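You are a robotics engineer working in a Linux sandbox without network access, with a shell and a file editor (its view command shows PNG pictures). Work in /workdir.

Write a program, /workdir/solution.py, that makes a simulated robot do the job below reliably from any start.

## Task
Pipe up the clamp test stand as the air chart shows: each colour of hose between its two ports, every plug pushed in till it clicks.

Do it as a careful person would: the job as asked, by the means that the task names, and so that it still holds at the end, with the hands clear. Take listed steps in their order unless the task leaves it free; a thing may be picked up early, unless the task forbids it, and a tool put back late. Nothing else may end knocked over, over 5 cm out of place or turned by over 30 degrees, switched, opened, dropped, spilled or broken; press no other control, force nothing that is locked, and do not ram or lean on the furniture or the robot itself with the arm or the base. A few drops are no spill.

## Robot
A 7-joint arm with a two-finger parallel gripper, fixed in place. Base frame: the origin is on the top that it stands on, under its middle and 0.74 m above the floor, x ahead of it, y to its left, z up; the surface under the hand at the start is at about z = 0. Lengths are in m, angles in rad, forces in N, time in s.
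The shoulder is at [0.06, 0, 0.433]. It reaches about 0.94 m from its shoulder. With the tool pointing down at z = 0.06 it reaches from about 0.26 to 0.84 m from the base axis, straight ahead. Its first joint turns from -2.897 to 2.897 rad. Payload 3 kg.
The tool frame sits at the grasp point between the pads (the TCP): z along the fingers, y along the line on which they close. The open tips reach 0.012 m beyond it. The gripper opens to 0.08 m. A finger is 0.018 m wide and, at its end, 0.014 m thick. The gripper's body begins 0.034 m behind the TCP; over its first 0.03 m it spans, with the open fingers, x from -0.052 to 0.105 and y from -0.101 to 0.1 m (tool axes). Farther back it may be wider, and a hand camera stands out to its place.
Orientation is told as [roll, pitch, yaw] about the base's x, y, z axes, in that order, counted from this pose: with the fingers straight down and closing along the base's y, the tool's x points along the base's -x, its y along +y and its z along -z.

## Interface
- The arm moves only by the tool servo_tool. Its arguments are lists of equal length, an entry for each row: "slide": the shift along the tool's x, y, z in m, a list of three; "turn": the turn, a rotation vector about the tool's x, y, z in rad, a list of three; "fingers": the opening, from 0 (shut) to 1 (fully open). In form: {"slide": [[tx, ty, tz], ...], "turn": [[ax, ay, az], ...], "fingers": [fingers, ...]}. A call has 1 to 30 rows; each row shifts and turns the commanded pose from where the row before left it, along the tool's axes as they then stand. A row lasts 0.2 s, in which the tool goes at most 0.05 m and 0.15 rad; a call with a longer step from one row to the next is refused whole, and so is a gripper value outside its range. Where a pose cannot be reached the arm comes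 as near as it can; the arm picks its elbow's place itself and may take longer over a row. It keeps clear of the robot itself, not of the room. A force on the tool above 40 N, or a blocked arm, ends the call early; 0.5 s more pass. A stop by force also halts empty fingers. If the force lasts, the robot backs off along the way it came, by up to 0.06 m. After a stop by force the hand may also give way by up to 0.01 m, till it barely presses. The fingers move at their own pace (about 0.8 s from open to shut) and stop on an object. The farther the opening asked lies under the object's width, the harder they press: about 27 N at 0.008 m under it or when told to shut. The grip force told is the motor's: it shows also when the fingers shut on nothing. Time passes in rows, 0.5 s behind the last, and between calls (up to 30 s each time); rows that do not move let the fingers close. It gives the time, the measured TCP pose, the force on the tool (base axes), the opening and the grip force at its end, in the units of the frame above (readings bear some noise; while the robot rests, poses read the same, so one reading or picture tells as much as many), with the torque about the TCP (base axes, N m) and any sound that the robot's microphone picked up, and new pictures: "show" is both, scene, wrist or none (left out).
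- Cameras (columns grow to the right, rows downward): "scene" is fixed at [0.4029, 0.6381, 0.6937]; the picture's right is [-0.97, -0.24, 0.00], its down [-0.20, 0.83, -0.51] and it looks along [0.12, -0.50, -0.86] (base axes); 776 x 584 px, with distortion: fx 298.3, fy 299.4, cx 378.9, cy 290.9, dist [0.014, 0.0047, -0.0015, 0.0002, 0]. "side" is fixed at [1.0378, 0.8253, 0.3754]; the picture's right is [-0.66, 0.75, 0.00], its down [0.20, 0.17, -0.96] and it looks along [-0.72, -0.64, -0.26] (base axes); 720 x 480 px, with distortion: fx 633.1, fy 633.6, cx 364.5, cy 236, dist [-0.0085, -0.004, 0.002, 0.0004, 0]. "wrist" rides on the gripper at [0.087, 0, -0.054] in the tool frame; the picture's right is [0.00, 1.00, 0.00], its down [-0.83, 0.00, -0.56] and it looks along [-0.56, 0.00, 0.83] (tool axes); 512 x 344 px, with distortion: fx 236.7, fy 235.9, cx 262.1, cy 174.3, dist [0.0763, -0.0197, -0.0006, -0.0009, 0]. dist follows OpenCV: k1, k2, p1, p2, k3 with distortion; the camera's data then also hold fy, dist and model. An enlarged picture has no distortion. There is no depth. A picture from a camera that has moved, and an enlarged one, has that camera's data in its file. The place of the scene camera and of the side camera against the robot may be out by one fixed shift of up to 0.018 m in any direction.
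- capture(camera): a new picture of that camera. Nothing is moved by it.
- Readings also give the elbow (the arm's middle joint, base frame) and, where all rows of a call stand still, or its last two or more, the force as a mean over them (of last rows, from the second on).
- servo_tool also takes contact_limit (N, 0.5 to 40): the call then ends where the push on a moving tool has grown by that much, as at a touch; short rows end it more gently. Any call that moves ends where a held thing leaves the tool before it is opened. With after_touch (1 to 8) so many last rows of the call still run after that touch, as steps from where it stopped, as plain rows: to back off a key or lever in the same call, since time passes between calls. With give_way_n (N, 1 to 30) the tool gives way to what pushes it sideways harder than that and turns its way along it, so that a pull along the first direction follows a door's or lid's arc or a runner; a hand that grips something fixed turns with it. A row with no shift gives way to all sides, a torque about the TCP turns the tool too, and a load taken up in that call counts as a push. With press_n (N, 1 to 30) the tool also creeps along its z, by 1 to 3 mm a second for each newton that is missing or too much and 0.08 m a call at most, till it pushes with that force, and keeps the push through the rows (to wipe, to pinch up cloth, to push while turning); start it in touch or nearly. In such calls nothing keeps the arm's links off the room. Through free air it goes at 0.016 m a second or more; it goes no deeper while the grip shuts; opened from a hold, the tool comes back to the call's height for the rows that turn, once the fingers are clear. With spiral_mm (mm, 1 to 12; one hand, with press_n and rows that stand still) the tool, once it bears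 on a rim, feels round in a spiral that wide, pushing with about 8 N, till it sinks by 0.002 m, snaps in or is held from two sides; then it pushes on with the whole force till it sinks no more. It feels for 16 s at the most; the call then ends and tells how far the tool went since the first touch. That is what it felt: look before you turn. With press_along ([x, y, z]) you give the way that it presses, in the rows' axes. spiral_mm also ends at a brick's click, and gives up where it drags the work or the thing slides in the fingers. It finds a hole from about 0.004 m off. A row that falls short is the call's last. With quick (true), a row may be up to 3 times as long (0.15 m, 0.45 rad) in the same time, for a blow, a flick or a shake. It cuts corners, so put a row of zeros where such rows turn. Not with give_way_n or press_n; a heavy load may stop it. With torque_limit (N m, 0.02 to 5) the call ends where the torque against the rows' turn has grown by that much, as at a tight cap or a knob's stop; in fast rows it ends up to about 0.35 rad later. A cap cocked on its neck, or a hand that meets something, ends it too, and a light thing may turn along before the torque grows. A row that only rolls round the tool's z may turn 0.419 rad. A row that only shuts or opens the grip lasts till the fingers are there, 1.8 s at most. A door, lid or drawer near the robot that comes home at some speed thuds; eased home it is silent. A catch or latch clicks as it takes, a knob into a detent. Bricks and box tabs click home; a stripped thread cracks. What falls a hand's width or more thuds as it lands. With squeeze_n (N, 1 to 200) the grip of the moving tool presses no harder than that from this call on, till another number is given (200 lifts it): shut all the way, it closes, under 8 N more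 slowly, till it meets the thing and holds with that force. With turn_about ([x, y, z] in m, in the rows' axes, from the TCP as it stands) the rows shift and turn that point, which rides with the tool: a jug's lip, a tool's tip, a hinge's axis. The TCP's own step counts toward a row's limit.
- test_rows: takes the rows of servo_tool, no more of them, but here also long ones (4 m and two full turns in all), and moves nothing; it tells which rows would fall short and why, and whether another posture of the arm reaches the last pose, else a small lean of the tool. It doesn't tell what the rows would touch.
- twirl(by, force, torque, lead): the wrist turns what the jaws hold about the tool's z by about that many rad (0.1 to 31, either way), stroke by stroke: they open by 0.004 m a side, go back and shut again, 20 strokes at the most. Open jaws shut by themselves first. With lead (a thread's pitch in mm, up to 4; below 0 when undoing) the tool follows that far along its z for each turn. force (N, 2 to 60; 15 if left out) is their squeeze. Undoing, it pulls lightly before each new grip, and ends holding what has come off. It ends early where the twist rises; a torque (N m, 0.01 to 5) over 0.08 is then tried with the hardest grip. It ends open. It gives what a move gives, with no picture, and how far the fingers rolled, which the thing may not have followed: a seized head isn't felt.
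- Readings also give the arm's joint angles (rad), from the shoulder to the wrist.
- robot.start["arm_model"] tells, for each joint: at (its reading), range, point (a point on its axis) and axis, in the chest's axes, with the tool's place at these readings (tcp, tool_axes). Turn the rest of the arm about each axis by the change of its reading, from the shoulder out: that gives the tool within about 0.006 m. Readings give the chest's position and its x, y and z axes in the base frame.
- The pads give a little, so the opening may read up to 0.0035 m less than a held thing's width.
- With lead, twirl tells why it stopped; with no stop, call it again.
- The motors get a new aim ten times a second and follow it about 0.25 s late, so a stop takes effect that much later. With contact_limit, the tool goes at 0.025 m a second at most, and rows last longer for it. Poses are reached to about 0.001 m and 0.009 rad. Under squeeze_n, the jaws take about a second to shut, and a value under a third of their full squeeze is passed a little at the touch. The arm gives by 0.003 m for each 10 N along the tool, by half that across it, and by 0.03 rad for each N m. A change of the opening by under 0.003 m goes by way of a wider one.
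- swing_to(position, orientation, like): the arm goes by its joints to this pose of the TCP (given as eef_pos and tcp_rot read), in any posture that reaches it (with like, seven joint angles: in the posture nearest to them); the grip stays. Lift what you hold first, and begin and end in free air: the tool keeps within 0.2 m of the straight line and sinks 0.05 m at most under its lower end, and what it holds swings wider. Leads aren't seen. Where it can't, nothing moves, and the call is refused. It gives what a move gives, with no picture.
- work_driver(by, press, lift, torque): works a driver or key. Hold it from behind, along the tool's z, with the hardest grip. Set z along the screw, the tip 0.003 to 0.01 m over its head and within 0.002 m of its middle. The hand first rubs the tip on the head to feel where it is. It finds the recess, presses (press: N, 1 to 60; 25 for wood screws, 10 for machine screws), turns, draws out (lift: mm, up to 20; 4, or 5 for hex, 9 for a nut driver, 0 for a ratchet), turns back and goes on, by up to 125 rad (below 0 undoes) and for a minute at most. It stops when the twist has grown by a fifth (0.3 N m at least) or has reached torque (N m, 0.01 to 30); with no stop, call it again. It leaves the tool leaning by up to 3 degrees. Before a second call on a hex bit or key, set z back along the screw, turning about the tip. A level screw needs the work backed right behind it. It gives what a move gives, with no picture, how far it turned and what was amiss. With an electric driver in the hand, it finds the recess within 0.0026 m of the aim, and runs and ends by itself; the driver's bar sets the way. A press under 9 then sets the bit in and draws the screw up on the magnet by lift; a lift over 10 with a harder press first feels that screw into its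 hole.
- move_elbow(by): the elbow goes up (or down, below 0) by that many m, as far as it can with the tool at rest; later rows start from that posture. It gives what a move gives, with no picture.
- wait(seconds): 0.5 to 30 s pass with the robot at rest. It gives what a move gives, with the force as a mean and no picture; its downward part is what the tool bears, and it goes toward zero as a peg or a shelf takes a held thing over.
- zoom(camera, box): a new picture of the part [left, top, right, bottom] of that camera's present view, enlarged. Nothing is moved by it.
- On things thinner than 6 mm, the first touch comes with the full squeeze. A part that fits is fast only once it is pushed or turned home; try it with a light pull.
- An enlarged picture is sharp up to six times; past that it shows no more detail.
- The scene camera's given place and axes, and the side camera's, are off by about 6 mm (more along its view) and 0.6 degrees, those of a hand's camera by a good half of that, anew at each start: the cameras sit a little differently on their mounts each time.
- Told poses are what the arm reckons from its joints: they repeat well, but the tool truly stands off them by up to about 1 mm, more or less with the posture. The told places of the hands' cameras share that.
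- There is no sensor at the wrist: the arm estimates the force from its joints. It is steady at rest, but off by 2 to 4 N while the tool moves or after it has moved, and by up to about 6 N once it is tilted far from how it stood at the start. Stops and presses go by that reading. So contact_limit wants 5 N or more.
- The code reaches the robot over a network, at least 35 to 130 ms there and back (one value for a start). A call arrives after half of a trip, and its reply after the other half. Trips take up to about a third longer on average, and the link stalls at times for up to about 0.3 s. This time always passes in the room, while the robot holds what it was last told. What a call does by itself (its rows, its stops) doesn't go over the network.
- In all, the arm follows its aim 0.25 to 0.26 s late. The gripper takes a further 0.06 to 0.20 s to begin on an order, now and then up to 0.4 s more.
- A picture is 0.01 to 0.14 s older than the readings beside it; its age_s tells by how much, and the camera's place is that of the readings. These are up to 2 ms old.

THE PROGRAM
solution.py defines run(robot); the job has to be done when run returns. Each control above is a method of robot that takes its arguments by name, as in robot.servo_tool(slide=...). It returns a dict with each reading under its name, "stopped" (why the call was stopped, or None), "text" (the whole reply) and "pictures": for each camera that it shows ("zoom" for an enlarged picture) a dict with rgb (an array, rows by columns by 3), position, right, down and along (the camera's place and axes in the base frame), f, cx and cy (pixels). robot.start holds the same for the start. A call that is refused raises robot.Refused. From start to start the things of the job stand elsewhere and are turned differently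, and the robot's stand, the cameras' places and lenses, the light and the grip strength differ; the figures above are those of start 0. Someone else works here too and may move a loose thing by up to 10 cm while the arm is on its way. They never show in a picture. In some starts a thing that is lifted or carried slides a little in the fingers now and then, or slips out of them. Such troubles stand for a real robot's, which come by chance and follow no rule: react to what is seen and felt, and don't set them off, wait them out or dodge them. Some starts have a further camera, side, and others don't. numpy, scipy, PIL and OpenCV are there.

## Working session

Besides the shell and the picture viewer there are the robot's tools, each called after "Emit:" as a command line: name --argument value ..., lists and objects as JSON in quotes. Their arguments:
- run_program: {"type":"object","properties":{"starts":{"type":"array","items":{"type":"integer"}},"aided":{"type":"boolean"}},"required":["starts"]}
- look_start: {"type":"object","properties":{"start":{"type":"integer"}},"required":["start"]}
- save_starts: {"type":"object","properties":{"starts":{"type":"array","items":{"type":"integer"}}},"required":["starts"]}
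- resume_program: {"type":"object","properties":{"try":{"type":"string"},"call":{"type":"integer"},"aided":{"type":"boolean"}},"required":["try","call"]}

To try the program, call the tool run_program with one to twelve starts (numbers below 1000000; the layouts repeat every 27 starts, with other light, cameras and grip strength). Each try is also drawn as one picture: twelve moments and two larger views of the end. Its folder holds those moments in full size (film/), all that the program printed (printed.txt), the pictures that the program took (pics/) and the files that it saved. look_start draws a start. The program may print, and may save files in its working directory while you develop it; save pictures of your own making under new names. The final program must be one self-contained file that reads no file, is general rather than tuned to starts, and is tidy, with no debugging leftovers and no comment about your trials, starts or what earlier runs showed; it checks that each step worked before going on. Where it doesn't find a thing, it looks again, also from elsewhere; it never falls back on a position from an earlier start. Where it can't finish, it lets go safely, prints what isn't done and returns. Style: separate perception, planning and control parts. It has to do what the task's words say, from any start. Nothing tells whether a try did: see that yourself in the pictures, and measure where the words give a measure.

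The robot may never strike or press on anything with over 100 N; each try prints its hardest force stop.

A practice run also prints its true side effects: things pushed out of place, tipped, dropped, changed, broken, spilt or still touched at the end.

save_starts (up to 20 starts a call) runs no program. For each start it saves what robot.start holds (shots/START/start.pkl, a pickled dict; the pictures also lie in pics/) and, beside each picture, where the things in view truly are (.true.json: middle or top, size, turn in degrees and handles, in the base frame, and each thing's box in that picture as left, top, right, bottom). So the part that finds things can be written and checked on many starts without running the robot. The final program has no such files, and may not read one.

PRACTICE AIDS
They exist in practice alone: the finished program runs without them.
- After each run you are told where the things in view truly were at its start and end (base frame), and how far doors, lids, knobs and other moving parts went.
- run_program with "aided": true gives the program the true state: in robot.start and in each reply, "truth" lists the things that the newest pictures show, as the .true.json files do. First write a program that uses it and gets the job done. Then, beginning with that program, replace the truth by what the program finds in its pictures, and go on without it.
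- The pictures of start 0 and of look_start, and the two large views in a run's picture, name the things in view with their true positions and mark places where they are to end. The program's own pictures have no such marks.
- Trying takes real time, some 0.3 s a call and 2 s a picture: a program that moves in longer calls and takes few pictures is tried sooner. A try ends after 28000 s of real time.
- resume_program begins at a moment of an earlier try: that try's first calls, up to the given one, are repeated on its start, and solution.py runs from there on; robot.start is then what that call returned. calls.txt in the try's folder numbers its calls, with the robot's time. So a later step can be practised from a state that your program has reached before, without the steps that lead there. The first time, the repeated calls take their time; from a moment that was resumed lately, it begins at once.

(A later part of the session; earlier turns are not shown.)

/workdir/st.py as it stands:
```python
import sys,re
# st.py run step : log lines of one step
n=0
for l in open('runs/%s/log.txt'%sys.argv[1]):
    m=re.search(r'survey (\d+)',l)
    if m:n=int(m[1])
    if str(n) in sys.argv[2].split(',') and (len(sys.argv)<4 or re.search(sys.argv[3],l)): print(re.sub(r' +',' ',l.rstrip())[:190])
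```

```bash
cd /workdir && cat src/14_scene.py src/20_reach.py
```

```text
# ---- colours ----------------------------------------------------------------

TINTS = {"red": (0.86, -0.06), "blue": (-0.38, 0.51), "green": (-0.62, -0.48), "yellow": (0.16, -0.93)}
PLATE_TINT = np.array([-0.04, 0.06])


def tint_of(rgb):
    """Red and blue against green, as logarithms: a colour without its brightness."""
    tone = np.log(rgb + 8)
    return tone[..., ::2] - tone[..., 1:2]


def colour_cast(pictures, stand):
    """The tint that light and camera give to grey, judged from the stand's plate."""
    spots = stand.to_base(plane_grid(np.r_[-0.30:-0.14:20j, 0.13:0.17:6j], np.r_[0.0:0.04:8j], PLATE[5]))
    tints = [tint_of(picture.colours_at(spots))[picture.shows(spots)] for picture in pictures]
    return np.median(np.concatenate(tints), axis=0) - PLATE_TINT


def colour_masks(rgb, cast):
    """Where a picture shows each colour of hose, and where bare metal."""
    rgb = cv2.GaussianBlur(rgb, (0, 0), 0.7)
    tint = tint_of(rgb) - cast
    strength = np.linalg.norm(tint, axis=2)
    masks = {}
    for colour, typical in TINTS.items():
        along = tint @ unit(np.array(typical))
        masks[colour] = (along > 0.48 * np.linalg.norm(typical)) & (along > 0.93 * strength)
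    light = np.log(rgb.max(2) + 8)
    shade = cv2.morphologyEx(light, cv2.MORPH_BLACKHAT, np.ones((27, 27), np.uint8))
    grey = (strength < 0.2) & (tint @ (-0.4, 0.9) > -0.06)
    masks["black"] = (strength < 0.2) & (shade > np.where(grey, 0.4, 0.6)) & (light < np.percentile(light, 75) - 0.55)
    masks["black"] &= ~ndimage.binary_dilation(np.any([masks[colour] for colour in TINTS], 0), iterations=2)
    masks["metal"] = grey & ~masks["black"]
    return masks


def inset(mask):
    """How many pixels each point of a mask lies from its rim."""
    return cv2.distanceTransform(mask.astype(np.uint8), cv2.DIST_L2, cv2.DIST_MASK_PRECISE)


class View(Picture):
    """Tiles taken from one place, joined and sorted by colour."""

    def __init__(self, tiles, cast):
        self.f, self.camera, self.eye = tiles[0].f, tiles[0].camera, tiles[0].eye
        spans = np.array([(np.array([(0, 0), tile.rgb.shape[1::-1]]) - tile.middle) / tile.f for tile in tiles])
        self.middle = -self.f * spans.min((0, 1))
        size = tuple(np.int32(self.middle + self.f * spans.max((0, 1))))
        self.rgb = np.zeros(size[::-1] + (3,), np.float32)
        self.masks = {name: np.zeros(size[::-1], np.float32) for name in COLOURS + ("metal",)}
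        for tile in tiles:
            ratio = self.f / tile.f
            placing = np.column_stack([ratio * np.eye(2), self.middle - ratio * tile.middle])
            layers = [(np.float32(mask), self.masks[name]) for name, mask in colour_masks(tile.rgb, cast).items()]
            for layer, whole in layers + [(tile.rgb, self.rgb)]:
                cv2.warpAffine(layer, placing, size, whole, borderMode=cv2.BORDER_TRANSPARENT)
        self.masks = {name: np.uint8(mask > 0.5) for name, mask in self.masks.items()}
        self.insets = {colour: inset(cv2.morphologyEx(self.masks[colour], cv2.MORPH_CLOSE, disc(2)))
                       for colour in COLOURS}

    def sample(self, image, points):
        """Values of an image of this view at any array of points."""
        x, y = np.moveaxis(np.rint(np.clip(self.project(points), 0, np.array(image.shape[::-1]) - 1)), -1, 0)
        return image[y.astype(int), x.astype(int)]

    def blobs(self, colour, least):
        """Middles and radii, in pixels, of the thick patches of a colour."""
        depth = cv2.GaussianBlur(self.insets[colour], (0, 0), 1.5)
        y, x = np.nonzero((depth == cv2.dilate(depth, disc(7))) & (self.insets[colour] > least))
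        return np.column_stack([x, y]).astype(float), self.insets[colour][y, x]

    def at_heights(self, pixels, heights):
        """For each pixel, the points of its ray at these heights."""
        rays = self.rays(pixels)[..., None, :]
        return self.eye + rays * ((heights - self.eye[2]) / rays[..., 2])[..., None]


# ---- the chart --------------------------------------------------------------

def chart_dots(view):
    """The round dots in a view, largest first: (colour, pixel)."""
    circle = heading_vector(np.arange(0.0, 360.0, 10.0))[None, :, :2]
    dots = [(radius, colour, pixel) for colour in COLOURS for pixel, radius in zip(*view.blobs(colour, 4.5))
            if lookup(view.masks[colour], pixel + 1.7 * radius * circle).mean() < 0.17]
    return [dot[1:] for dot in sorted(dots, key=lambda dot: -dot[0])[:24]]


def read_chart(view):
    """The two ports of each colour, or None.

    The chart holds a plan of the stand with a dot of the hose's colour on each port.
    """
    dots = chart_dots(view)
    if len(dots) < len(PORTS):
        return None
    pixels = np.array([pixel for _, pixel in dots])
    plan = PORT_TOPS[:, :2] * (-1, 1)
    seen, model = pixels @ (1, 1j), plan @ (1, 1j)
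    best = (np.inf, None)
    for first, last in itertools.permutations(seen, 2):
        scale = (last - first) / (model[4] - model[0])
        if scale.real > abs(scale.imag):
            gaps = np.abs(first + scale * (model - model[0])[:, None] - seen) / abs(scale)
            match = linear_sum_assignment(gaps)
            best = min(best, (gaps[match].sum(), match[1]), key=lambda item: item[0])
    if best[1] is None:
        return None
    mapping, _ = cv2.findHomography(plan, pixels[best[1]])
    if mapping is None or np.abs(cv2.perspectiveTransform(plan[None], mapping) - pixels[best[1]]).max() > 6:
        return None
    piping = {colour: [port for port, k in zip(PORTS, best[1]) if dots[k][0] == colour] for colour in COLOURS}
    return piping if all(len(ports) == 2 for ports in piping.values()) else None


# ---- hoses and plugs --------------------------------------------------------

@dataclass
class Hose:
    points: np.ndarray      # on its middle line, in no order
    plugs: list             # the loose ones
    ports: set              # where its other plugs stand
    under: set              # colours of the hoses that lie across it


def middle_line(view, colour):
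    """The ridges of a colour's patches, but for broad ones such as the chart's labels."""
    depth = view.insets[colour]
    filled = cv2.morphologyEx(view.masks[colour], cv2.MORPH_CLOSE, disc(5))
    broad = cv2.dilate(cv2.erode(filled, np.ones((15, 41))), np.ones((31, 61))) * (colour in TINTS)
    return (depth > 0.9) & (depth >= cv2.dilate(depth, np.ones((3, 3))) - 0.45) & (broad == 0)


def strands_of(points):
    """The points that hang together in pieces of some length."""
    if len(points) == 0:
        return points
    tree = cKDTree(points)
    count, labels = connected_components(tree.sparse_distance_matrix(tree, 0.009), directed=False)
    lengths = np.array([np.linalg.norm(np.ptp(points[labels == k], axis=0)) for k in range(count)])
    return points[((lengths > 0.025) & (np.bincount(labels) >= 8))[labels]]


def collar_of(views, colour, view, pixel):
    """The point on a pixel's ray where the views agree on a collar, or None."""
    ray = view.at_heights(pixel, np.arange(PLUG_REST, 0.13, 0.002))
    radii = np.array([other.sample(other.insets[colour], ray) * other.camera.to_local(ray)[:, 2] / other.f
                      for other in views])
    agreed = np.sum((radii > 0.004) & (radii < 0.0105), 0) >= np.where(ray[:, 2] < 0.012, 2, 3)
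    score = agreed * (np.minimum(radii, 0.0065).sum(0) + 0.0006 * (ray[:, 2] < 0.008))
    return ray[score.argmax()] if agreed.any() else None


def plug_at(views, colour, collar):
    """How well metal ahead of a collar and hose behind it bear out a plug, and that plug."""
    heading, tilt = (grid.ravel() for grid in np.meshgrid(np.r_[0:360:3.0], np.radians(np.r_[-80:41:10])))
    axes = heading_vector(heading) * np.cos(tilt)[:, None] + np.outer(np.sin(tilt), UP)
    sides = heading_vector(heading + 90)

    def share(name, stations):
        along, across = np.transpose(stations)[..., None, None] / 1000
        return np.array([view.sample(view.masks[name], collar + along * axes + across * sides).mean(0)
                         for view in views])

    metal = share("metal", [(a, b) for a in (10, 14, 18, 22) for b in (-5.5, -3, 0, 3, 5.5)]
                  + [(a, b) for a in (27, 30, 33, 35) for b in (-2, 0, 2)])
    hose = share(colour, [(a, 0) for a in range(-18, -7, 2)])
    beside = share(colour, [(a, b) for a in (-14, -18) for b in (-6, 6)])
    score = np.sort(np.sqrt(metal * hose) - 0.5 * beside, axis=0)[-2:].mean(0) + 0.1 * metal.mean(0)
    score -= 0.1 + 0.3 * np.minimum(np.abs(tilt), 0.5) + (collar[2] + 0.0375 * axes[:, 2] < 0)
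    best = score.argmax()
    axis = axes[best]
    return score[best], Part(collar - COLLAR_AT * axis, axis, np.cross(axis, sides[best]))


def lying_across(views, colour, trace):
    """Colours that fill the gaps in this hose, as seen from above."""
    votes = dict.fromkeys(COLOURS, 0.0)
    for view in views:
        count, labels = cv2.connectedComponents(view.masks[colour])
        sizes = np.bincount(view.sample(labels, trace), minlength=count)
        parts = [np.argwhere(labels == k) for k in range(1, count) if sizes[k] >= 3]
        for first, second in itertools.combinations(parts, 2):
            gaps, nearest = cKDTree(first).query(second, distance_upper_bound=45)
            k = gaps.argmin()
            if np.isfinite(gaps[k]):
                bridge = tuple(np.rint(np.linspace(first[nearest[k]], second[k], 12)).astype(int).T)
                for other in COLOURS:
                    votes[other] += view.masks[other][bridge].mean()
    return {other for other in COLOURS if other != colour and votes[other] > 0.9}


class HoseFinder:
    """Finds the hoses in three views from above."""

    def __init__(self, stand, piping):
        self.stand, self.piping = stand, piping
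        self.dark_marks = None

    def open_ports(self, views):
        """The ports whose bare hole shows in two of the views."""
        return {port for port, top in zip(PORTS, self.stand.to_base(PORT_TOPS))
                if sum(centre_of_hole(view, top) is not None for view in views) >= 2}

    def find(self, views, latched):
        if self.dark_marks is None:
            self.dark_marks = [(view, cv2.dilate(view.masks["black"], disc(4))) for view in views]
        hoses = {}
        for colour in COLOURS:
            trace, ports = self._trace(views, colour), latched & set(self.piping[colour])
            plugs = self._plugs(views, colour)[:2 - len(ports)]
            hoses[colour] = Hose(trace, plugs, ports, lying_across(views, colour, trace))
        return hoses

    def _credible(self, points, colour):
        """Whether points are over the bench and no part of the stand, the chart or the robot."""
        local = self.stand.to_local(points)
        x, y, z = np.moveaxis(local, -1, 0)
        marked = np.all([view.sample(marks, points) for view, marks in self.dark_marks], 0)
        return ((np.abs(x) < 0.56) & (y < BENCH_FRONT + 0.01) & (y > CHART_FRONT - 0.03 - 0.3 * z)
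                & (box_distance(local, FITTINGS) > 0.001) & (post_distance(local, PORT_TOPS) > 0.001)
                & (box_distance(points, ROBOT_MOUNT) > 0.004)
                & ~(marked & (colour == "black") & (y < PLATE[3] + 0.008 + 0.2 * z)))

    def _trace(self, views, colour):
        """Points where the middle lines of one colour meet from all views."""
        lines = [middle_line(view, colour) for view in views]
        offsets = [np.minimum(inset(~line), 99) for line in lines]
        heights = np.arange(HOSE_RADIUS, 0.22, 0.002)
        found = []
        for view, line in zip(views, lines):
            pixels = np.argwhere(line)[:, ::-1]
            pixels = pixels[np.unique(pixels // 4, axis=0, return_index=True)[1]]
            rays = view.at_heights(pixels, heights)
            miss = np.sqrt(sum(other.sample(offset, rays) ** 2 for other, offset in zip(views, offsets)))
            best = np.arange(len(rays)), (miss + 8 * heights + 0.7 * (heights > 0.005)).argmin(1)
            found.append(rays[best][miss[best] < 2.1])
        points = np.concatenate(found)
        points = points[np.unique(points // 0.003, axis=0, return_index=True)[1]]
        return strands_of(points[self._credible(points, colour)])

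    def _in_the_open(self, collar):
        local = self.stand.to_local(collar)
        return (local[1] > PLATE[2] and box_distance(local, FITTINGS) > 0.012
                and post_distance(local, PORT_TOPS + UP * (SHOULDER + PLUG_HALF)) > 0.006)

    def _plugs(self, views, colour):
        """The plugs of one colour that lie in the open, the surest first."""
        found = []
        for view in views:
            for pixel in view.blobs(colour, 0.004 * view.f / view.eye[2])[0]:
                collar = collar_of(views, colour, view, pixel)
                if collar is not None and self._credible(collar, colour) and self._in_the_open(collar):
                    found.append(plug_at(views, colour, collar))
        plugs = []
        for score, plug in sorted(found, key=lambda item: -item[0]):
            gaps = [np.linalg.norm(other.point(COLLAR_AT) - plug.point(COLLAR_AT)) for other in plugs]
            if score > 0.55 and min(gaps, default=1) > 0.016:
                plugs.append(plug)
        return plugs


# =============================================================================
# Planning
# =============================================================================

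TOOL_DOWN = np.diag([-1.0, 1.0, -1.0])


def tool_axes(heading, lean):
    turn = Rotation.from_euler("yz", np.stack([lean, heading - 180], -1), degrees=True)
    return turn.as_matrix() @ TOOL_DOWN


@dataclass
class Pose:
    """A pose of the hand with level jaws.

    The camera is on the side of `heading`, which is not wrapped and so also
    tells how far the wrist is wound.  With `lean` above 0 the fingers point
    toward the heading.
    """
    tip: np.ndarray
    heading: float
    lean: float

    @property
    def frame(self):
        return Frame(self.tip, tool_axes(self.heading, self.lean))

    def shifted(self, by):
        return replace(self, tip=self.tip + by)

    def at_height(self, z):
        return self.shifted(UP * (z - self.tip[2]))

    def toward(self, other, share):
        return Pose(self.tip + share * (other.tip - self.tip),
                    self.heading + share * (other.heading - self.heading),
                    self.lean + share * (other.lean - self.lean))


def pose_with_eye(eye, heading, lean):
    pose = Pose(np.asarray(eye, float), heading, lean)
    return pose.shifted(-pose.frame.axes @ HAND_CAMERA)


def nearest_turn(angle, near):
    return near + (angle - near + 180) % 360 - 180


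class Kinematics:
    """The arm's joint chain, worked out for many poses at once."""

    def __init__(self, start):
        model, chest = start["arm_model"], np.array(start["chest position"])
        self.rest = np.array(model["at"])
        self.low, self.high = np.array(model["range"]).T
        self.points = np.array(model["point"]) + chest
        self.axes = unit(np.array(model["axis"]))
        self.tool = Frame(np.array(model["tcp"]) + chest, np.array(model["tool_axes"]).T)
        self.stand = None

    def forward(self, angles):
        """Tool places, tool axes, joint places and joint axes for rows of joint angles."""
        turn, shift = np.tile(np.eye(3), (len(angles), 1, 1)), np.zeros((len(angles), 3))
        points, axes = [], []
        for point, axis, change in zip(self.points, self.axes, (angles - self.rest).T):
            points.append(turn @ point + shift)
            axes.append(turn @ axis)
            turn = turn @ rotation(np.outer(change, axis))
            shift = points[-1] - turn @ point
        return (turn @ self.tool.origin + shift, turn @ self.tool.axes,
                np.stack(points, 1), np.stack(axes, 1))

    def leeway(self, pivots, hinges):
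        """How far the elbow stays from wall and pole, and the wrist from the stand, once that is found."""
        if self.stand is None:
            return np.ones((3, len(pivots)))
        wrist = self.stand.to_local(pivots[:, 5, None] + WRIST_SPAN[:, None] * hinges[:, 5, None])
        return np.array([self.stand.to_local(pivots[:, 3])[:, 1] - ELBOW_LIMIT,
                         box_distance(pivots[:, 3], ROBOT_MOUNT) - ELBOW_RADIUS,
                         box_distance(wrist, [STAND_BULK]).min(1) - WRIST_RADIUS])

    def settle(self, angles, poses, rounds):
        """Bring rows of joint angles to the poses while easing them away from their limits.

        Also gives each row's least margin to a limit, below 0 if the pose is missed.
        """
        tips = np.array([pose.tip for pose in poses])
        wanted = tool_axes(*np.array([(pose.heading, pose.lean) for pose in poses], float).T)
        for left in range(rounds, 0, -1):
            places, axes, pivots, hinges = self.forward(angles)
            error = np.hstack([tips - places, 0.15 * np.cross(axes, wanted, axis=1).sum(2)])
            effect = np.concatenate([np.cross(hinges, places[:, None] - pivots), 0.3 * hinges], 2)
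            ease = np.exp((self.low - angles) / 0.3) - np.exp((angles - self.high) / 0.3)
            ease[:, 2] -= 0.15 * angles[:, 2]
            leeway = self.leeway(pivots, hinges)
            sway = np.cross(hinges[:, :3], pivots[:, 3, None] - pivots[:, :3])
            leftward, forward = 15 * np.exp(-leeway[:2, :, None].clip(0) / 0.05)
            ease[:, :3] += leftward * sway[..., 1] + forward * sway[..., 0]
            ease *= 0.4 * (left > 5 or rounds < 5)
            rest = error - np.einsum("nji,nj->ni", effect, ease)
            push = np.linalg.solve(effect.swapaxes(1, 2) @ effect + 1e-4 * np.eye(6), rest[..., None])
            step = (effect @ push)[..., 0] + ease
            step /= np.maximum(1, np.abs(step).max(1, keepdims=True) / 0.3)
            angles = np.clip(angles + step, self.low, self.high)
            backward = np.abs(angles[:, 0]) + np.abs(angles[:, 2]) > np.pi      # the shoulder has a plainer twin
            angles[backward, :3] = angles[backward, :3] * (1, -1, 1) - np.sign(angles[backward, :3]) * (np.pi, 0, np.pi)
        margin = np.hstack([angles - self.low, self.high - angles, 8 * leeway.T]).min(1)
        return angles, np.where(np.linalg.norm(error, axis=1) < 3e-4, margin, -1.0)

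    def solve(self, poses, above=0.0):
        """Postures from which the hand can go down by `above` to the poses, and their margins.

        Each is the better of two: got by turning the hand first, or by leaning it first.
        """
        upright = [replace(pose, heading=np.clip(pose.heading, *span), lean=0.0)
                   for span in ((0, 500), (180, 280)) for pose in poses]
        targets = poses + poses
        leaning = [replace(first, lean=pose.lean) for first, pose in zip(upright, targets)]
        tips = np.array([pose.tip for pose in targets])
        swing = heading_of(tips - self.points[0]) - heading_of(self.tool.origin - self.points[0])
        wind = np.array([pose.heading for pose in upright]) - 180 - heading_of(-self.tool.axes[:, 0])
        angles = np.tile(self.rest, (len(targets), 1))
        angles[:, [0, 6]] += np.radians([swing, swing - wind]).T
        for starts, ends in ((upright, leaning), (leaning, targets)):
            for share in np.linspace(0.125, 1, 8):
                angles, _ = self.settle(angles, [a.toward(b, share) for a, b in zip(starts, ends)], 2)
        angles, margins = self.settle(angles, targets, 50)
        best = margins.reshape(2, -1).argmax(0) * len(poses) + np.arange(len(poses))
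        angles, higher = self.settle(angles[best], [pose.shifted(UP * above) for pose in poses], 12)
        return angles, np.minimum(margins[best], higher)

    def nearest(self, angles, tip, pointing):
        """A posture like this one with the tool at a place, pointing as asked where the joints allow."""
        def misfit(trial):
            places, axes, *joints = self.forward(trial[None])
            return np.concatenate([(places[0] - tip) / 0.015, (axes[0, :, 2] - pointing) / 0.3, trial - angles,
                                   np.maximum(0.04 - self.leeway(*joints)[:, 0], 0) / 0.015])

        bounds = self.low + 0.15, self.high - 0.15
        return least_squares(misfit, np.clip(angles, *bounds), bounds=bounds, ftol=1e-3).x

    def route(self, first, last, poses):
        """The postures to pass between two others, to go by way of the poses and near the lines between."""
        marks = np.array([(pose.heading, pose.lean, *(100 * pose.tip)) for pose in poses])
        progress = np.cumsum(np.abs(np.diff(marks, axis=0)).sum(1) + 1e-9)
        postures = [self.nearest(first + share * (last - first), pose.tip, pose.frame.axes[:, 2])
                    for pose, share in zip(poses[1:-1], progress / progress[-1])]
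        return [posture for a, b in zip([first] + postures, postures + [last])
                for posture in self._split(a, b, 2)][:-1]

    def _split(self, first, last, depth):
        between = np.linspace(first, last, 5)
        places, axes = self.forward(between)[:2]
        line = np.linspace(places[0], places[-1], 41)
        off_line = np.linalg.norm(places[:, None] - line, axis=2).min(1)
        if depth == 0 or np.all(off_line < np.clip(0.25 * (places[:, 2] - 0.11), 0.01, 0.07)):
            return [last]
        middle = self.nearest(between[2], line[20], unit(axes[0, :, 2] + axes[-1, :, 2]))
        return self._split(first, middle, depth - 1) + self._split(middle, last, depth - 1)

    def pose_of(self, frame, angles):
        """The pose with level jaws that is nearest to a frame of the tool."""
        wound = 180 + np.degrees(angles @ (1, 0, 0.8, 0, -0.9, 0, -1))
        heading = nearest_turn(heading_of(frame.axes[:, 1]) + 90, wound)
        lean = np.arctan2(frame.axes[:, 2] @ heading_vector(heading), -frame.axes[2, 2])
        return Pose(frame.origin, heading, np.degrees(lean))
```

```bash
cd /workdir && python st.py 021_start16 1 | tail -62; echo; python st.py 021_start20 5 | tail -32
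```

```text
 104.1 c100 fit 9 port_edges q0.55 Part([0.7115 0.0413 0.0706] [-0. -0. 1.]) moved [-0.3509 0.4114 0.1253] tool [24.3 -0.3 36.1] ang -136.2 -0.0
 104.1 c100 < sight clamp OPEN 152.000 -> Pose([0.7051 0.0452 0.0899] h152 l-43.8)
 105.6 c101 servo [0.7037, 0.0457, 0.1055] h152 l-44 F [-1.1, -1.1, 0.5] w 0.0126
 107.4 c102 servo [0.7033, 0.0462, 0.099] h152 l-44 F [-2.7, -1.1, 5.6] w 0.0126
 107.4 c102 < enter . -> True
 109.2 c103 servo [0.7037, 0.0459, 0.0954] h152 l-44 F [-5.1, -1.8, 16.2] w 0.0126
 110.2 c104 servo [0.7041, 0.0457, 0.0949] h152 l-44 F [-6.2, -2.6, 18.9] w 0.0126
 111.2 c105 servo [0.7041, 0.0456, 0.0936] h152 l-45 F [-5.8, -3.1, 21.3] w 0.0126
 112.2 c106 servo [0.704, 0.0454, 0.093] h152 l-45 F [-6.7, -2.7, 23.1] w 0.0126
 114.1 c107 servo [0.7035, 0.0456, 0.093] h152 l-45 F [-2.5, -0.1, 1.6] w 0.0126
 115.9 c108 servo [0.7036, 0.0468, 0.1147] h152 l-44 F [-1.3, -0.9, -0.6] w 0.0126
 116.7 c109 servo [0.7036, 0.0465, 0.1144] h152 l-44 F [-0.9, -0.9, -0.3] w 0.0126
 116.7 c110 fit 10 plug_edges q0.42 Part([0.7105 0.0428 0.1046] [-0.005 -0.01 -1. ]) moved [0.4914 0.6762 0.4417] tool [ 1. 0.5 12. ] ang 43.8 -0.6
 116.7 c110 fit 11 plug_edges q0.55 Part([0.7119 0.0421 0.1063] [ 0.058 -0.038 -0.998]) moved [1.9126 0.0221 2.1786] tool [-1.4 0.6 11.9] ang 39.9 -0.3
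 116.7 c110 fit 12 port_edges q0.59 Part([0.7115 0.0411 0.0708] [ 0. -0. 1.]) moved [-0.3772 0.2397 0.3168] tool [23.2 -0.5 37.5] ang -136.2 -0.0
 116.7 c110 < sight clamp OPEN 152.000 -> Pose([0.7036 0.0447 0.0885] h152 l-39.9)
 118.4 c111 servo [0.7054, 0.044, 0.105] h152 l-40 F [-1.6, 0.7, -0.2] w 0.0126
 120.2 c112 servo [0.706, 0.0445, 0.0983] h152 l-40 F [-3.7, -0.4, 6.9] w 0.0126
 120.2 c112 < enter . -> False
 121.8 c113 servo [0.7055, 0.0438, 0.1122] h152 l-40 F [-1.9, -0.1, 0.1] w 0.0126
 122.6 c114 servo [0.7056, 0.0438, 0.112] h152 l-40 F [-2.0, -0.1, 0.0] w 0.0126
 122.6 c115 fit 13 plug_edges q0.49 Part([0.7124 0.0402 0.1029] [-0.004 -0.008 -1. ]) moved [-0.5751 -0.1473 -1.4653] tool [-0.1 0.2 12.7] ang 39.9 -0.5
 122.6 c115 fit 14 plug_edges q0.60 Part([0.7133 0.0398 0.1027] [-0.012 -0.005 -1. ]) moved [ 0.2867 -0.5846 -1.6181] tool [-0.7 0.2 13.4] ang 40.4 -0.5
 122.6 c115 fit 15 port_edges q0.57 Part([0.7116 0.0412 0.0705] [ 0. -0. 1.]) moved [-0.3025 0.3155 -0.0119] tool [21.6 0.7 36.7] ang -140.1 -0.0
 122.6 c115 < sight clamp OPEN 152.000 -> Pose([0.7033 0.0454 0.0898] h152 l-40.4)
 124.3 c116 servo [0.7007, 0.0479, 0.1056] h152 l-40 F [-1.3, -1.3, 0.9] w 0.0126
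 126.4 c117 servo [0.7007, 0.0476, 0.1017] h152 l-40 F [-0.8, -1.4, 1.9] w 0.0126 STOP stopped in row 6: the force on the tool changed by as much as was asked; the commanded pose now lies on
 126.4 c117 < enter . -> False
 127.8 c118 servo [0.7004, 0.0466, 0.1134] h152 l-40 F [-0.4, -1.2, 0.7] w 0.0126
 128.6 c119 servo [0.7005, 0.0467, 0.1133] h152 l-40 F [0.0, -1.4, 0.5] w 0.0126
 128.6 c120 fit 16 plug_edges q0.50 Part([0.7086 0.0425 0.1043] [-0.003 -0.006 -1. ]) moved [-0.0899 -0.2874 0.3152] tool [-1. -0.1 13.2] ang 40.4 -0.4
 128.6 c120 fit 17 plug_edges q0.53 Part([0.7083 0.0426 0.1043] [-0.006 -0.004 -1. ]) moved [-0.3213 -0.1681 0.2805] tool [-0.8 -0.1 13.1] ang 40.6 -0.4
 128.6 c120 fit 18 port_edges q0.53 Part([0.7117 0.0412 0.0706] [ 0. -0. 1.]) moved [-0.1282 0.3113 0.1458] tool [18.2 0.3 41.1] ang -139.6 -0.0
 128.6 c120 < sight clamp OPEN 152.000 -> Pose([0.7036 0.0457 0.0896] h152 l-40.4)
 130.3 c121 servo [0.7061, 0.0439, 0.1054] h152 l-40 F [-0.9, -0.4, 1.0] w 0.0126
 132.1 c122 servo [0.706, 0.0443, 0.0987] h152 l-40 F [-3.3, -1.0, 6.0] w 0.0126
 132.1 c122 < enter . -> True
 133.9 c123 servo [0.7065, 0.044, 0.0951] h152 l-41 F [-4.1, -2.4, 16.4] w 0.0126
 134.9 c124 servo [0.7065, 0.044, 0.0951] h152 l-41 F [-4.4, -2.8, 19.5] w 0.0126
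 135.9 c125 servo [0.7065, 0.044, 0.095] h152 l-41 F [-5.6, -3.1, 23.3] w 0.0126
 137.8 c126 servo [0.7065, 0.0439, 0.095] h152 l-41 F [0.1, -1.6, 1.6] w 0.0126
 139.3 c127 servo [0.7059, 0.0439, 0.1129] h152 l-40 F [-1.1, -0.4, -0.2] w 0.0126
 139.3 c127 !! plug_in the plug did not go into clamp OPEN
 139.3 c127 > set_down
 139.3 c127 < find_landing black [0.8144 0.3161 0.006 ] 0.290 [0.4798 0.1267 0. ] -> Grasp(0.4 black Pose([0.5376 0.3167 0.016 ] h180 l45.0) plug tail 0.00)
 141.1 c128 swing [0.7065, 0.044, 0.1798] h149 l-40 F [-0.7, -0.6, 0.1] w 0.0126
 142.5 c129 swing [0.6644, 0.1205, 0.1898] h160 l-19 F [-1.2, -1.1, 0.1] w 0.0126
 143.9 c130 swing [0.6232, 0.1966, 0.1996] h167 l2 F [-0.5, -0.7, 0.2] w 0.0126
 145.3 c131 swing [0.5804, 0.2571, 0.179] h174 l23 F [1.1, -0.1, -1.4] w 0.0126
 146.6 c132 swing [0.5376, 0.3167, 0.1598] h181 l45 F [1.8, -1.9, -0.9] w 0.0126
 147.8 c133 swing [0.5382, 0.3167, 0.0563] h180 l45 F [-0.5, -1.4, -0.9] w 0.0126
 150.2 c134 servo [0.5379, 0.3176, 0.0217] h180 l45 F [-0.9, 0.2, 0.8] w 0.0126 STOP stopped in row 2: the force on the tool changed by as much as was asked; the commanded pose now lies on t
 150.2 c134 > let_go
 151.4 c135 servo [0.5376, 0.3165, 0.0215] h180 l45 F [-0.2, 0.5, 0.4] w 0.0216
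 154.9 c136 servo [0.5376, 0.3155, 0.3014] h180 l45 F [0.2, -1.1, -0.9] w 0.0216
 156.5 c137 servo [0.5377, 0.3155, 0.3007] h180 l45 F [0.3, -1.1, -0.5] w 0.08
 159.0 c138 swing [0.4098, 0.2172, 0.4376] h270 l22 F [-0.4, -0.8, -1.3] w 0.08
 159.8 c139 servo [0.4099, 0.2173, 0.4377] h270 l22 F [-0.4, -0.3, -1.7] w 0.08
 162.5 c146 swing [0.5902, 0.2167, 0.4369] h270 l22 F [-0.2, -1.2, -0.7] w 0.08
 163.5 c147 servo [0.5898, 0.217, 0.4372] h270 l22 F [-0.3, -1.2, -0.4] w 0.08
 166.0 c154 swing [0.4798, 0.3682, 0.4222] h270 l40 F [0.6, -0.9, -0.3] w 0.08
 166.8 c155 servo [0.4799, 0.3684, 0.4227] h270 l40 F [0.8, -1.0, -0.1] w 0.08

 413.9 c332 < sight pin unit UP 416.000 -> Pose([0.2808 0.1226 0.0871] h416 l-48.1)
 416.1 c333 servo [0.2809, 0.1227, 0.1035] h416 l-48 F [-1.9, 1.9, -0.6] w 0.013
 418.5 c334 servo [0.2818, 0.1232, 0.0955] h416 l-48 F [0.4, 1.3, 4.9] w 0.013
 418.5 c334 < enter . -> True
 420.5 c335 servo [0.2819, 0.1232, 0.0899] h416 l-48 F [-0.5, 1.0, 16.0] w 0.0129
 421.6 c336 servo [0.2818, 0.1234, 0.0894] h416 l-48 F [0.6, 2.5, 22.3] w 0.0129
 423.2 c337 servo [0.2818, 0.1234, 0.0899] h416 l-49 F [0.9, 1.7, 0.1] w 0.0129
 425.1 c338 servo [0.2805, 0.1226, 0.1112] h416 l-48 F [-0.8, 1.5, -1.5] w 0.0129
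 426.1 c339 servo [0.2805, 0.1226, 0.1111] h416 l-48 F [-0.6, 1.3, -1.4] w 0.0129
 426.1 c340 fit 31 plug_edges q0.55 Part([0.2769 0.1164 0.1037] [-0.002 0.004 -1. ]) moved [-0.7961 0.4859 0.0472] tool [ 0.7 0.2 10.4] ang 48.2 -0.2
 426.1 c340 fit 32 plug_edges q0.55 Part([0.277 0.1164 0.1037] [ 0.007 0.01 -1. ]) moved [-0.717 0.5048 0.0551] tool [ 0.7 0.3 10.3] ang 48.8 0.0
 426.1 c340 fit 33 port_edges q0.48 Part([0.2777 0.1159 0.0704] [-0. -0. 1.]) moved [ 0.1416 0.1767 -0.0904] tool [25.5 1.2 32.6] ang -131.9 0.0
 426.1 c340 < sight pin unit UP 416.000 -> Pose([0.2816 0.1221 0.0873] h416 l-48.2)
 428.1 c341 servo [0.2825, 0.1237, 0.1043] h416 l-48 F [-1.6, 2.1, -1.2] w 0.0129
 430.1 c342 servo [0.2823, 0.1235, 0.0953] h416 l-48 F [-2.7, 1.2, 3.9] w 0.0129
 430.1 c342 < enter . -> True
 432.0 c343 servo [0.2823, 0.1236, 0.0896] h416 l-49 F [-3.6, -0.2, 14.2] w 0.0129
 433.1 c344 servo [0.2822, 0.1234, 0.0887] h416 l-49 F [-3.6, -1.1, 18.6] w 0.0129
 434.3 c345 servo [0.2823, 0.1234, 0.0881] h416 l-49 F [-4.2, -2.4, 22.1] w 0.0129 heard: snap
 435.8 c346 servo [0.2824, 0.1234, 0.089] h416 l-49 F [1.3, 1.8, -2.9] w 0.0129
 435.8 c346 > let_go
 437.2 c347 servo [0.2821, 0.1231, 0.089] h416 l-49 F [-1.0, 1.3, -0.4] w 0.0218
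 438.7 c348 servo [0.2947, 0.142, 0.1086] h416 l-49 F [-1.5, 1.2, -0.6] w 0.0218
 442.2 c349 servo [0.3153, 0.1731, 0.1417] h416 l-49 F [-1.8, 2.0, -1.4] w 0.0218
 444.6 c350 servo [0.3157, 0.1728, 0.3014] h416 l-49 F [-1.4, 0.6, -1.7] w 0.0218
 446.3 c351 servo [0.3158, 0.1728, 0.3009] h416 l-49 F [-0.5, 0.7, -1.9] w 0.0799
 450.8 c352 swing [0.3604, 0.267, 0.4372] h270 l22 F [0.2, 0.1, -1.1] w 0.0799
 451.7 c353 servo [0.3604, 0.2672, 0.4372] h270 l22 F [0.3, 0.6, -0.8] w 0.0799
 455.8 c360 swing [0.5414, 0.2672, 0.4373] h270 l22 F [0.4, 0.3, -1.5] w 0.0799
 456.8 c361 servo [0.5411, 0.2674, 0.4374] h270 l22 F [0.4, 0.1, -1.0] w 0.0799
 460.8 c368 swing [0.4299, 0.419, 0.4224] h270 l40 F [1.1, 0.5, -1.1] w 0.0799
 461.7 c369 servo [0.43, 0.4189, 0.4223] h270 l40 F [0.7, 0.8, -0.7] w 0.0799
```

```bash
cd /workdir && python st.py 021_start21 5 | tail -32; echo; python st.py 021_start21 12 | tail -42
```

```text
 352.4 c314 servo [0.6202, 0.0517, 0.0893] h108 l-46 F [-0.4, -5.2, 17.0] w 0.0147
 353.8 c315 servo [0.6199, 0.0519, 0.0868] h108 l-46 F [-0.4, -4.6, 16.5] w 0.0147
 355.0 c316 servo [0.6198, 0.0517, 0.0848] h108 l-46 F [0.3, -4.2, 16.6] w 0.0145
 356.1 c317 servo [0.6199, 0.0516, 0.0845] h108 l-46 F [-2.3, -3.3, 20.3] w 0.0145
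 357.2 c318 servo [0.6199, 0.0515, 0.0842] h108 l-46 F [-3.8, -3.0, 26.2] w 0.0145
 358.7 c319 servo [0.6198, 0.0515, 0.0845] h108 l-46 F [0.8, -1.8, 6.7] w 0.0143
 360.9 c320 servo [0.6192, 0.0521, 0.1101] h108 l-46 F [0.8, -3.2, 0.6] w 0.0143
 361.8 c321 servo [0.6192, 0.0521, 0.1098] h108 l-46 F [0.9, -2.8, 0.3] w 0.0143
 361.8 c322 fit 27 plug_edges q0.31 Part([0.6222 0.0421 0.1045] [-0.006 -0.001 -1. ]) moved [ 0.0551 -0.1347 0.5453] tool [-2.6 -0.4 11.5] ang 45.5 -0.4
 361.8 c322 fit 28 plug_edges q0.56 Part([0.6223 0.0415 0.1071] [-0.021 0.044 -0.999]) moved [ 0.2079 -0.7725 3.1272] tool [-4.9 -0.4 10.1] ang 48.3 -0.4
 361.8 c322 fit 29 port_edges q0.37 Part([0.622 0.0425 0.0677] [0. 0. 1.]) moved [-0.1232 0.2888 -2.8277] tool [24. -0.4 37. ] ang -134.5 0.0
 361.8 c322 < sight clamp CLOSE 108.000 -> Pose([0.6191 0.053 0.0803] h108 l-48.3)
 361.8 c322 !! plug_in the plug has turned too far in the fingers
 361.8 c322 > set_down
 361.8 c322 < find_landing blue [0.6303 0.2721 0.006 ] 0.290 [0.479 0.128 0. ] -> Grasp(1.5 blue Pose([0.3616 0.297 0.016 ] h175 l45.0) plug tail 0.00)
 365.1 c323 swing [0.6197, 0.0511, 0.18] h106 l-46 F [0.6, -1.6, 0.4] w 0.0143
 366.8 c324 swing [0.5556, 0.1252, 0.1888] h121 l-20 F [-1.2, -1.7, 2.5] w 0.0143
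 368.4 c325 swing [0.491, 0.1982, 0.1995] h137 l3 F [-1.2, -3.8, -0.7] w 0.0143
 369.8 c326 swing [0.4263, 0.2474, 0.179] h157 l23 F [0.6, -1.4, 1.5] w 0.0143
 371.2 c327 swing [0.3619, 0.2971, 0.1595] h175 l45 F [0.1, -2.2, 0.4] w 0.0143
 372.9 c328 swing [0.3616, 0.2978, 0.0559] h175 l45 F [-1.1, -4.3, 3.3] w 0.0132
 375.0 c329 servo [0.3617, 0.2971, 0.0209] h175 l45 F [-1.5, -3.7, 3.6] w 0.0132
 375.0 c329 > let_go
 376.4 c330 servo [0.362, 0.2973, 0.0197] h175 l45 F [-1.9, -4.4, 1.7] w 0.0222
 379.9 c331 servo [0.3615, 0.2971, 0.2993] h175 l45 F [-0.2, -1.5, 0.6] w 0.0222
 381.6 c332 servo [0.3617, 0.2972, 0.2994] h175 l45 F [0.3, -2.0, 0.4] w 0.0796
 384.3 c333 swing [0.4091, 0.2184, 0.4378] h270 l22 F [-0.2, -0.2, -0.2] w 0.0796
 385.2 c334 servo [0.4091, 0.2183, 0.4375] h270 l22 F [-0.5, -0.7, 0.2] w 0.0796
 389.5 c341 swing [0.5891, 0.2185, 0.4369] h270 l22 F [-1.2, -1.7, 2.3] w 0.0796
 390.5 c342 servo [0.5891, 0.2185, 0.4369] h270 l22 F [-0.3, -1.8, 2.2] w 0.0796
 395.0 c349 swing [0.4781, 0.3703, 0.4225] h270 l40 F [-0.2, -5.0, 1.9] w 0.0796
 395.9 c350 servo [0.4785, 0.3706, 0.4226] h270 l40 F [-1.1, -4.0, 2.1] w 0.0796

 832.9 c638 servo [0.6332, 0.0472, 0.0831] h388 l-45 F [-1.4, -2.8, 14.4] w 0.0147
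 834.2 c639 servo [0.6332, 0.0472, 0.083] h388 l-45 F [-2.0, -4.1, 4.7] w 0.0145
 836.5 c640 servo [0.6309, 0.046, 0.1117] h388 l-45 F [-0.1, -3.0, -0.1] w 0.0145
 837.4 c641 servo [0.6309, 0.046, 0.1116] h388 l-45 F [-0.3, -2.7, -0.2] w 0.0145
 837.4 c642 fit 50 plug_edges q0.35 Part([0.6225 0.0414 0.1046] [-0.001 0.002 -1. ]) moved [ 0.3262 -0.7916 0.6283] tool [-1.7 0. 12.1] ang 44.9 -0.1
 837.4 c642 fit 51 plug_edges q0.52 Part([0.6202 0.0404 0.1112] [ 0.031 0.02 -0.999]) moved [-1.9163 -1.8233 7.218 ] tool [-8.1 -0.1 9.2] ang 47.0 -0.2
 837.4 c642 fit 52 port_edges q0.52 Part([0.6222 0.0418 0.0704] [-0. -0. 1.]) moved [ 0.1097 -0.4495 -0.0722] tool [22.4 -0.4 36.3] ang -135.1 0.0
 837.4 c642 < sight clamp CLOSE 388.000 -> Pose([0.6331 0.0474 0.0802] h388 l-47.0)
 839.9 c643 servo [0.6342, 0.0488, 0.0956] h388 l-47 F [-2.1, -3.1, 2.8] w 0.0145
 841.8 c644 servo [0.6346, 0.048, 0.0884] h388 l-47 F [-2.9, -4.6, 7.0] w 0.0145
 841.8 c644 < enter . -> True
 843.7 c645 servo [0.6351, 0.0487, 0.0824] h388 l-47 F [-3.0, -4.6, 15.5] w 0.0143
 844.9 c646 servo [0.6356, 0.0492, 0.0805] h388 l-47 F [-2.0, -4.6, 13.1] w 0.013
 846.0 c647 servo [0.6361, 0.0493, 0.0794] h388 l-47 F [-2.1, -4.1, 16.1] w 0.013
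 847.1 c648 servo [0.6365, 0.0496, 0.0783] h388 l-47 F [-1.0, -4.3, 17.4] w 0.013
 848.2 c649 servo [0.6368, 0.0496, 0.0779] h388 l-47 F [-1.0, -3.0, 21.9] w 0.013
 850.0 c650 servo [0.6368, 0.0496, 0.0779] h388 l-47 F [-0.1, -4.4, 3.0] w 0.013
 852.1 c651 servo [0.6338, 0.0483, 0.1038] h388 l-47 F [-0.9, -3.3, 0.7] w 0.0128
 853.0 c652 servo [0.6337, 0.0483, 0.1036] h388 l-47 F [-0.9, -3.4, 0.5] w 0.0128
 853.0 c653 fit 53 plug_edges q0.33 Part([0.6233 0.043 0.1052] [-0.002 0.006 -1. ]) moved [-0.4698 0.4349 1.2362] tool [-9.2 -0.7 8.5] ang 47.1 -0.4
 853.0 c653 fit 54 plug_edges q0.54 Part([0.6222 0.0423 0.109 ] [ 0. 0.001 -1. ]) moved [-1.5512 -0.253 5.0255] tool [-12.8 -0.6 6.8] ang 47.1 -0.0
 853.0 c653 fit 55 port_edges q0.62 Part([0.6222 0.0418 0.0704] [ 0. -0. 1.]) moved [ 0.0644 -0.4172 -0.1233] tool [15.2 -0.2 33.3] ang -133.0 0.0
 853.0 c653 < sight clamp CLOSE 388.000 -> Pose([0.6346 0.0477 0.0751] h388 l-47.1)
 853.0 c653 !! plug_in the plug has turned too far in the fingers
 853.0 c653 > set_down
 853.0 c653 < find_landing blue [0.5481 0.2962 0.008 ] 0.290 [0.479 0.128 0. ] -> Grasp(1.4 blue Pose([0.3117 0.2976 0.016 ] h180 l45.0) plug tail 0.00)
 856.9 c654 swing [0.6344, 0.0486, 0.1799] h384 l-47 F [0.3, -4.3, -1.0] w 0.0128
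 859.0 c655 swing [0.5544, 0.1235, 0.19] h343 l-22 F [1.7, -1.9, 1.0] w 0.0128
 861.1 c656 swing [0.474, 0.1984, 0.2003] h294 l-1 F [-0.7, -1.3, 0.1] w 0.0128
 864.3 c657 swing [0.3114, 0.2978, 0.1599] h187 l45 F [-3.0, -4.6, -0.9] w 0.0128
 865.7 c658 swing [0.3121, 0.2979, 0.056] h180 l45 F [-2.6, -2.8, 2.5] w 0.0128
 868.2 c659 servo [0.3116, 0.2979, 0.0231] h180 l45 F [-1.0, -2.2, 2.3] w 0.0128 STOP stopped in row 2: the force on the tool changed by as much as was asked; the commanded pose now lies on 
 868.2 c659 > let_go
 869.5 c660 servo [0.3116, 0.2978, 0.023] h180 l45 F [-1.6, -2.2, 0.4] w 0.022
 873.0 c661 servo [0.3123, 0.2976, 0.2995] h180 l45 F [-1.4, -4.8, -0.2] w 0.0218
 875.0 c662 servo [0.3126, 0.2977, 0.2993] h180 l45 F [-1.1, -4.0, -0.1] w 0.0801
 877.7 c663 swing [0.4086, 0.2187, 0.4375] h270 l22 F [0.0, -1.2, 1.7] w 0.0801
 878.6 c664 servo [0.4086, 0.2188, 0.4373] h270 l22 F [0.0, -1.1, 1.5] w 0.0801
 882.5 c671 swing [0.5891, 0.2185, 0.4376] h270 l22 F [-2.2, -2.1, 1.1] w 0.0801
 883.4 c672 servo [0.589, 0.2185, 0.4376] h270 l22 F [-1.4, -2.1, 1.5] w 0.0801
 887.9 c679 swing [0.4782, 0.37, 0.4226] h270 l40 F [2.5, -4.1, 2.8] w 0.0801
 888.8 c680 servo [0.4783, 0.3698, 0.4225] h270 l40 F [2.1, -4.5, 2.6] w 0.0801
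```

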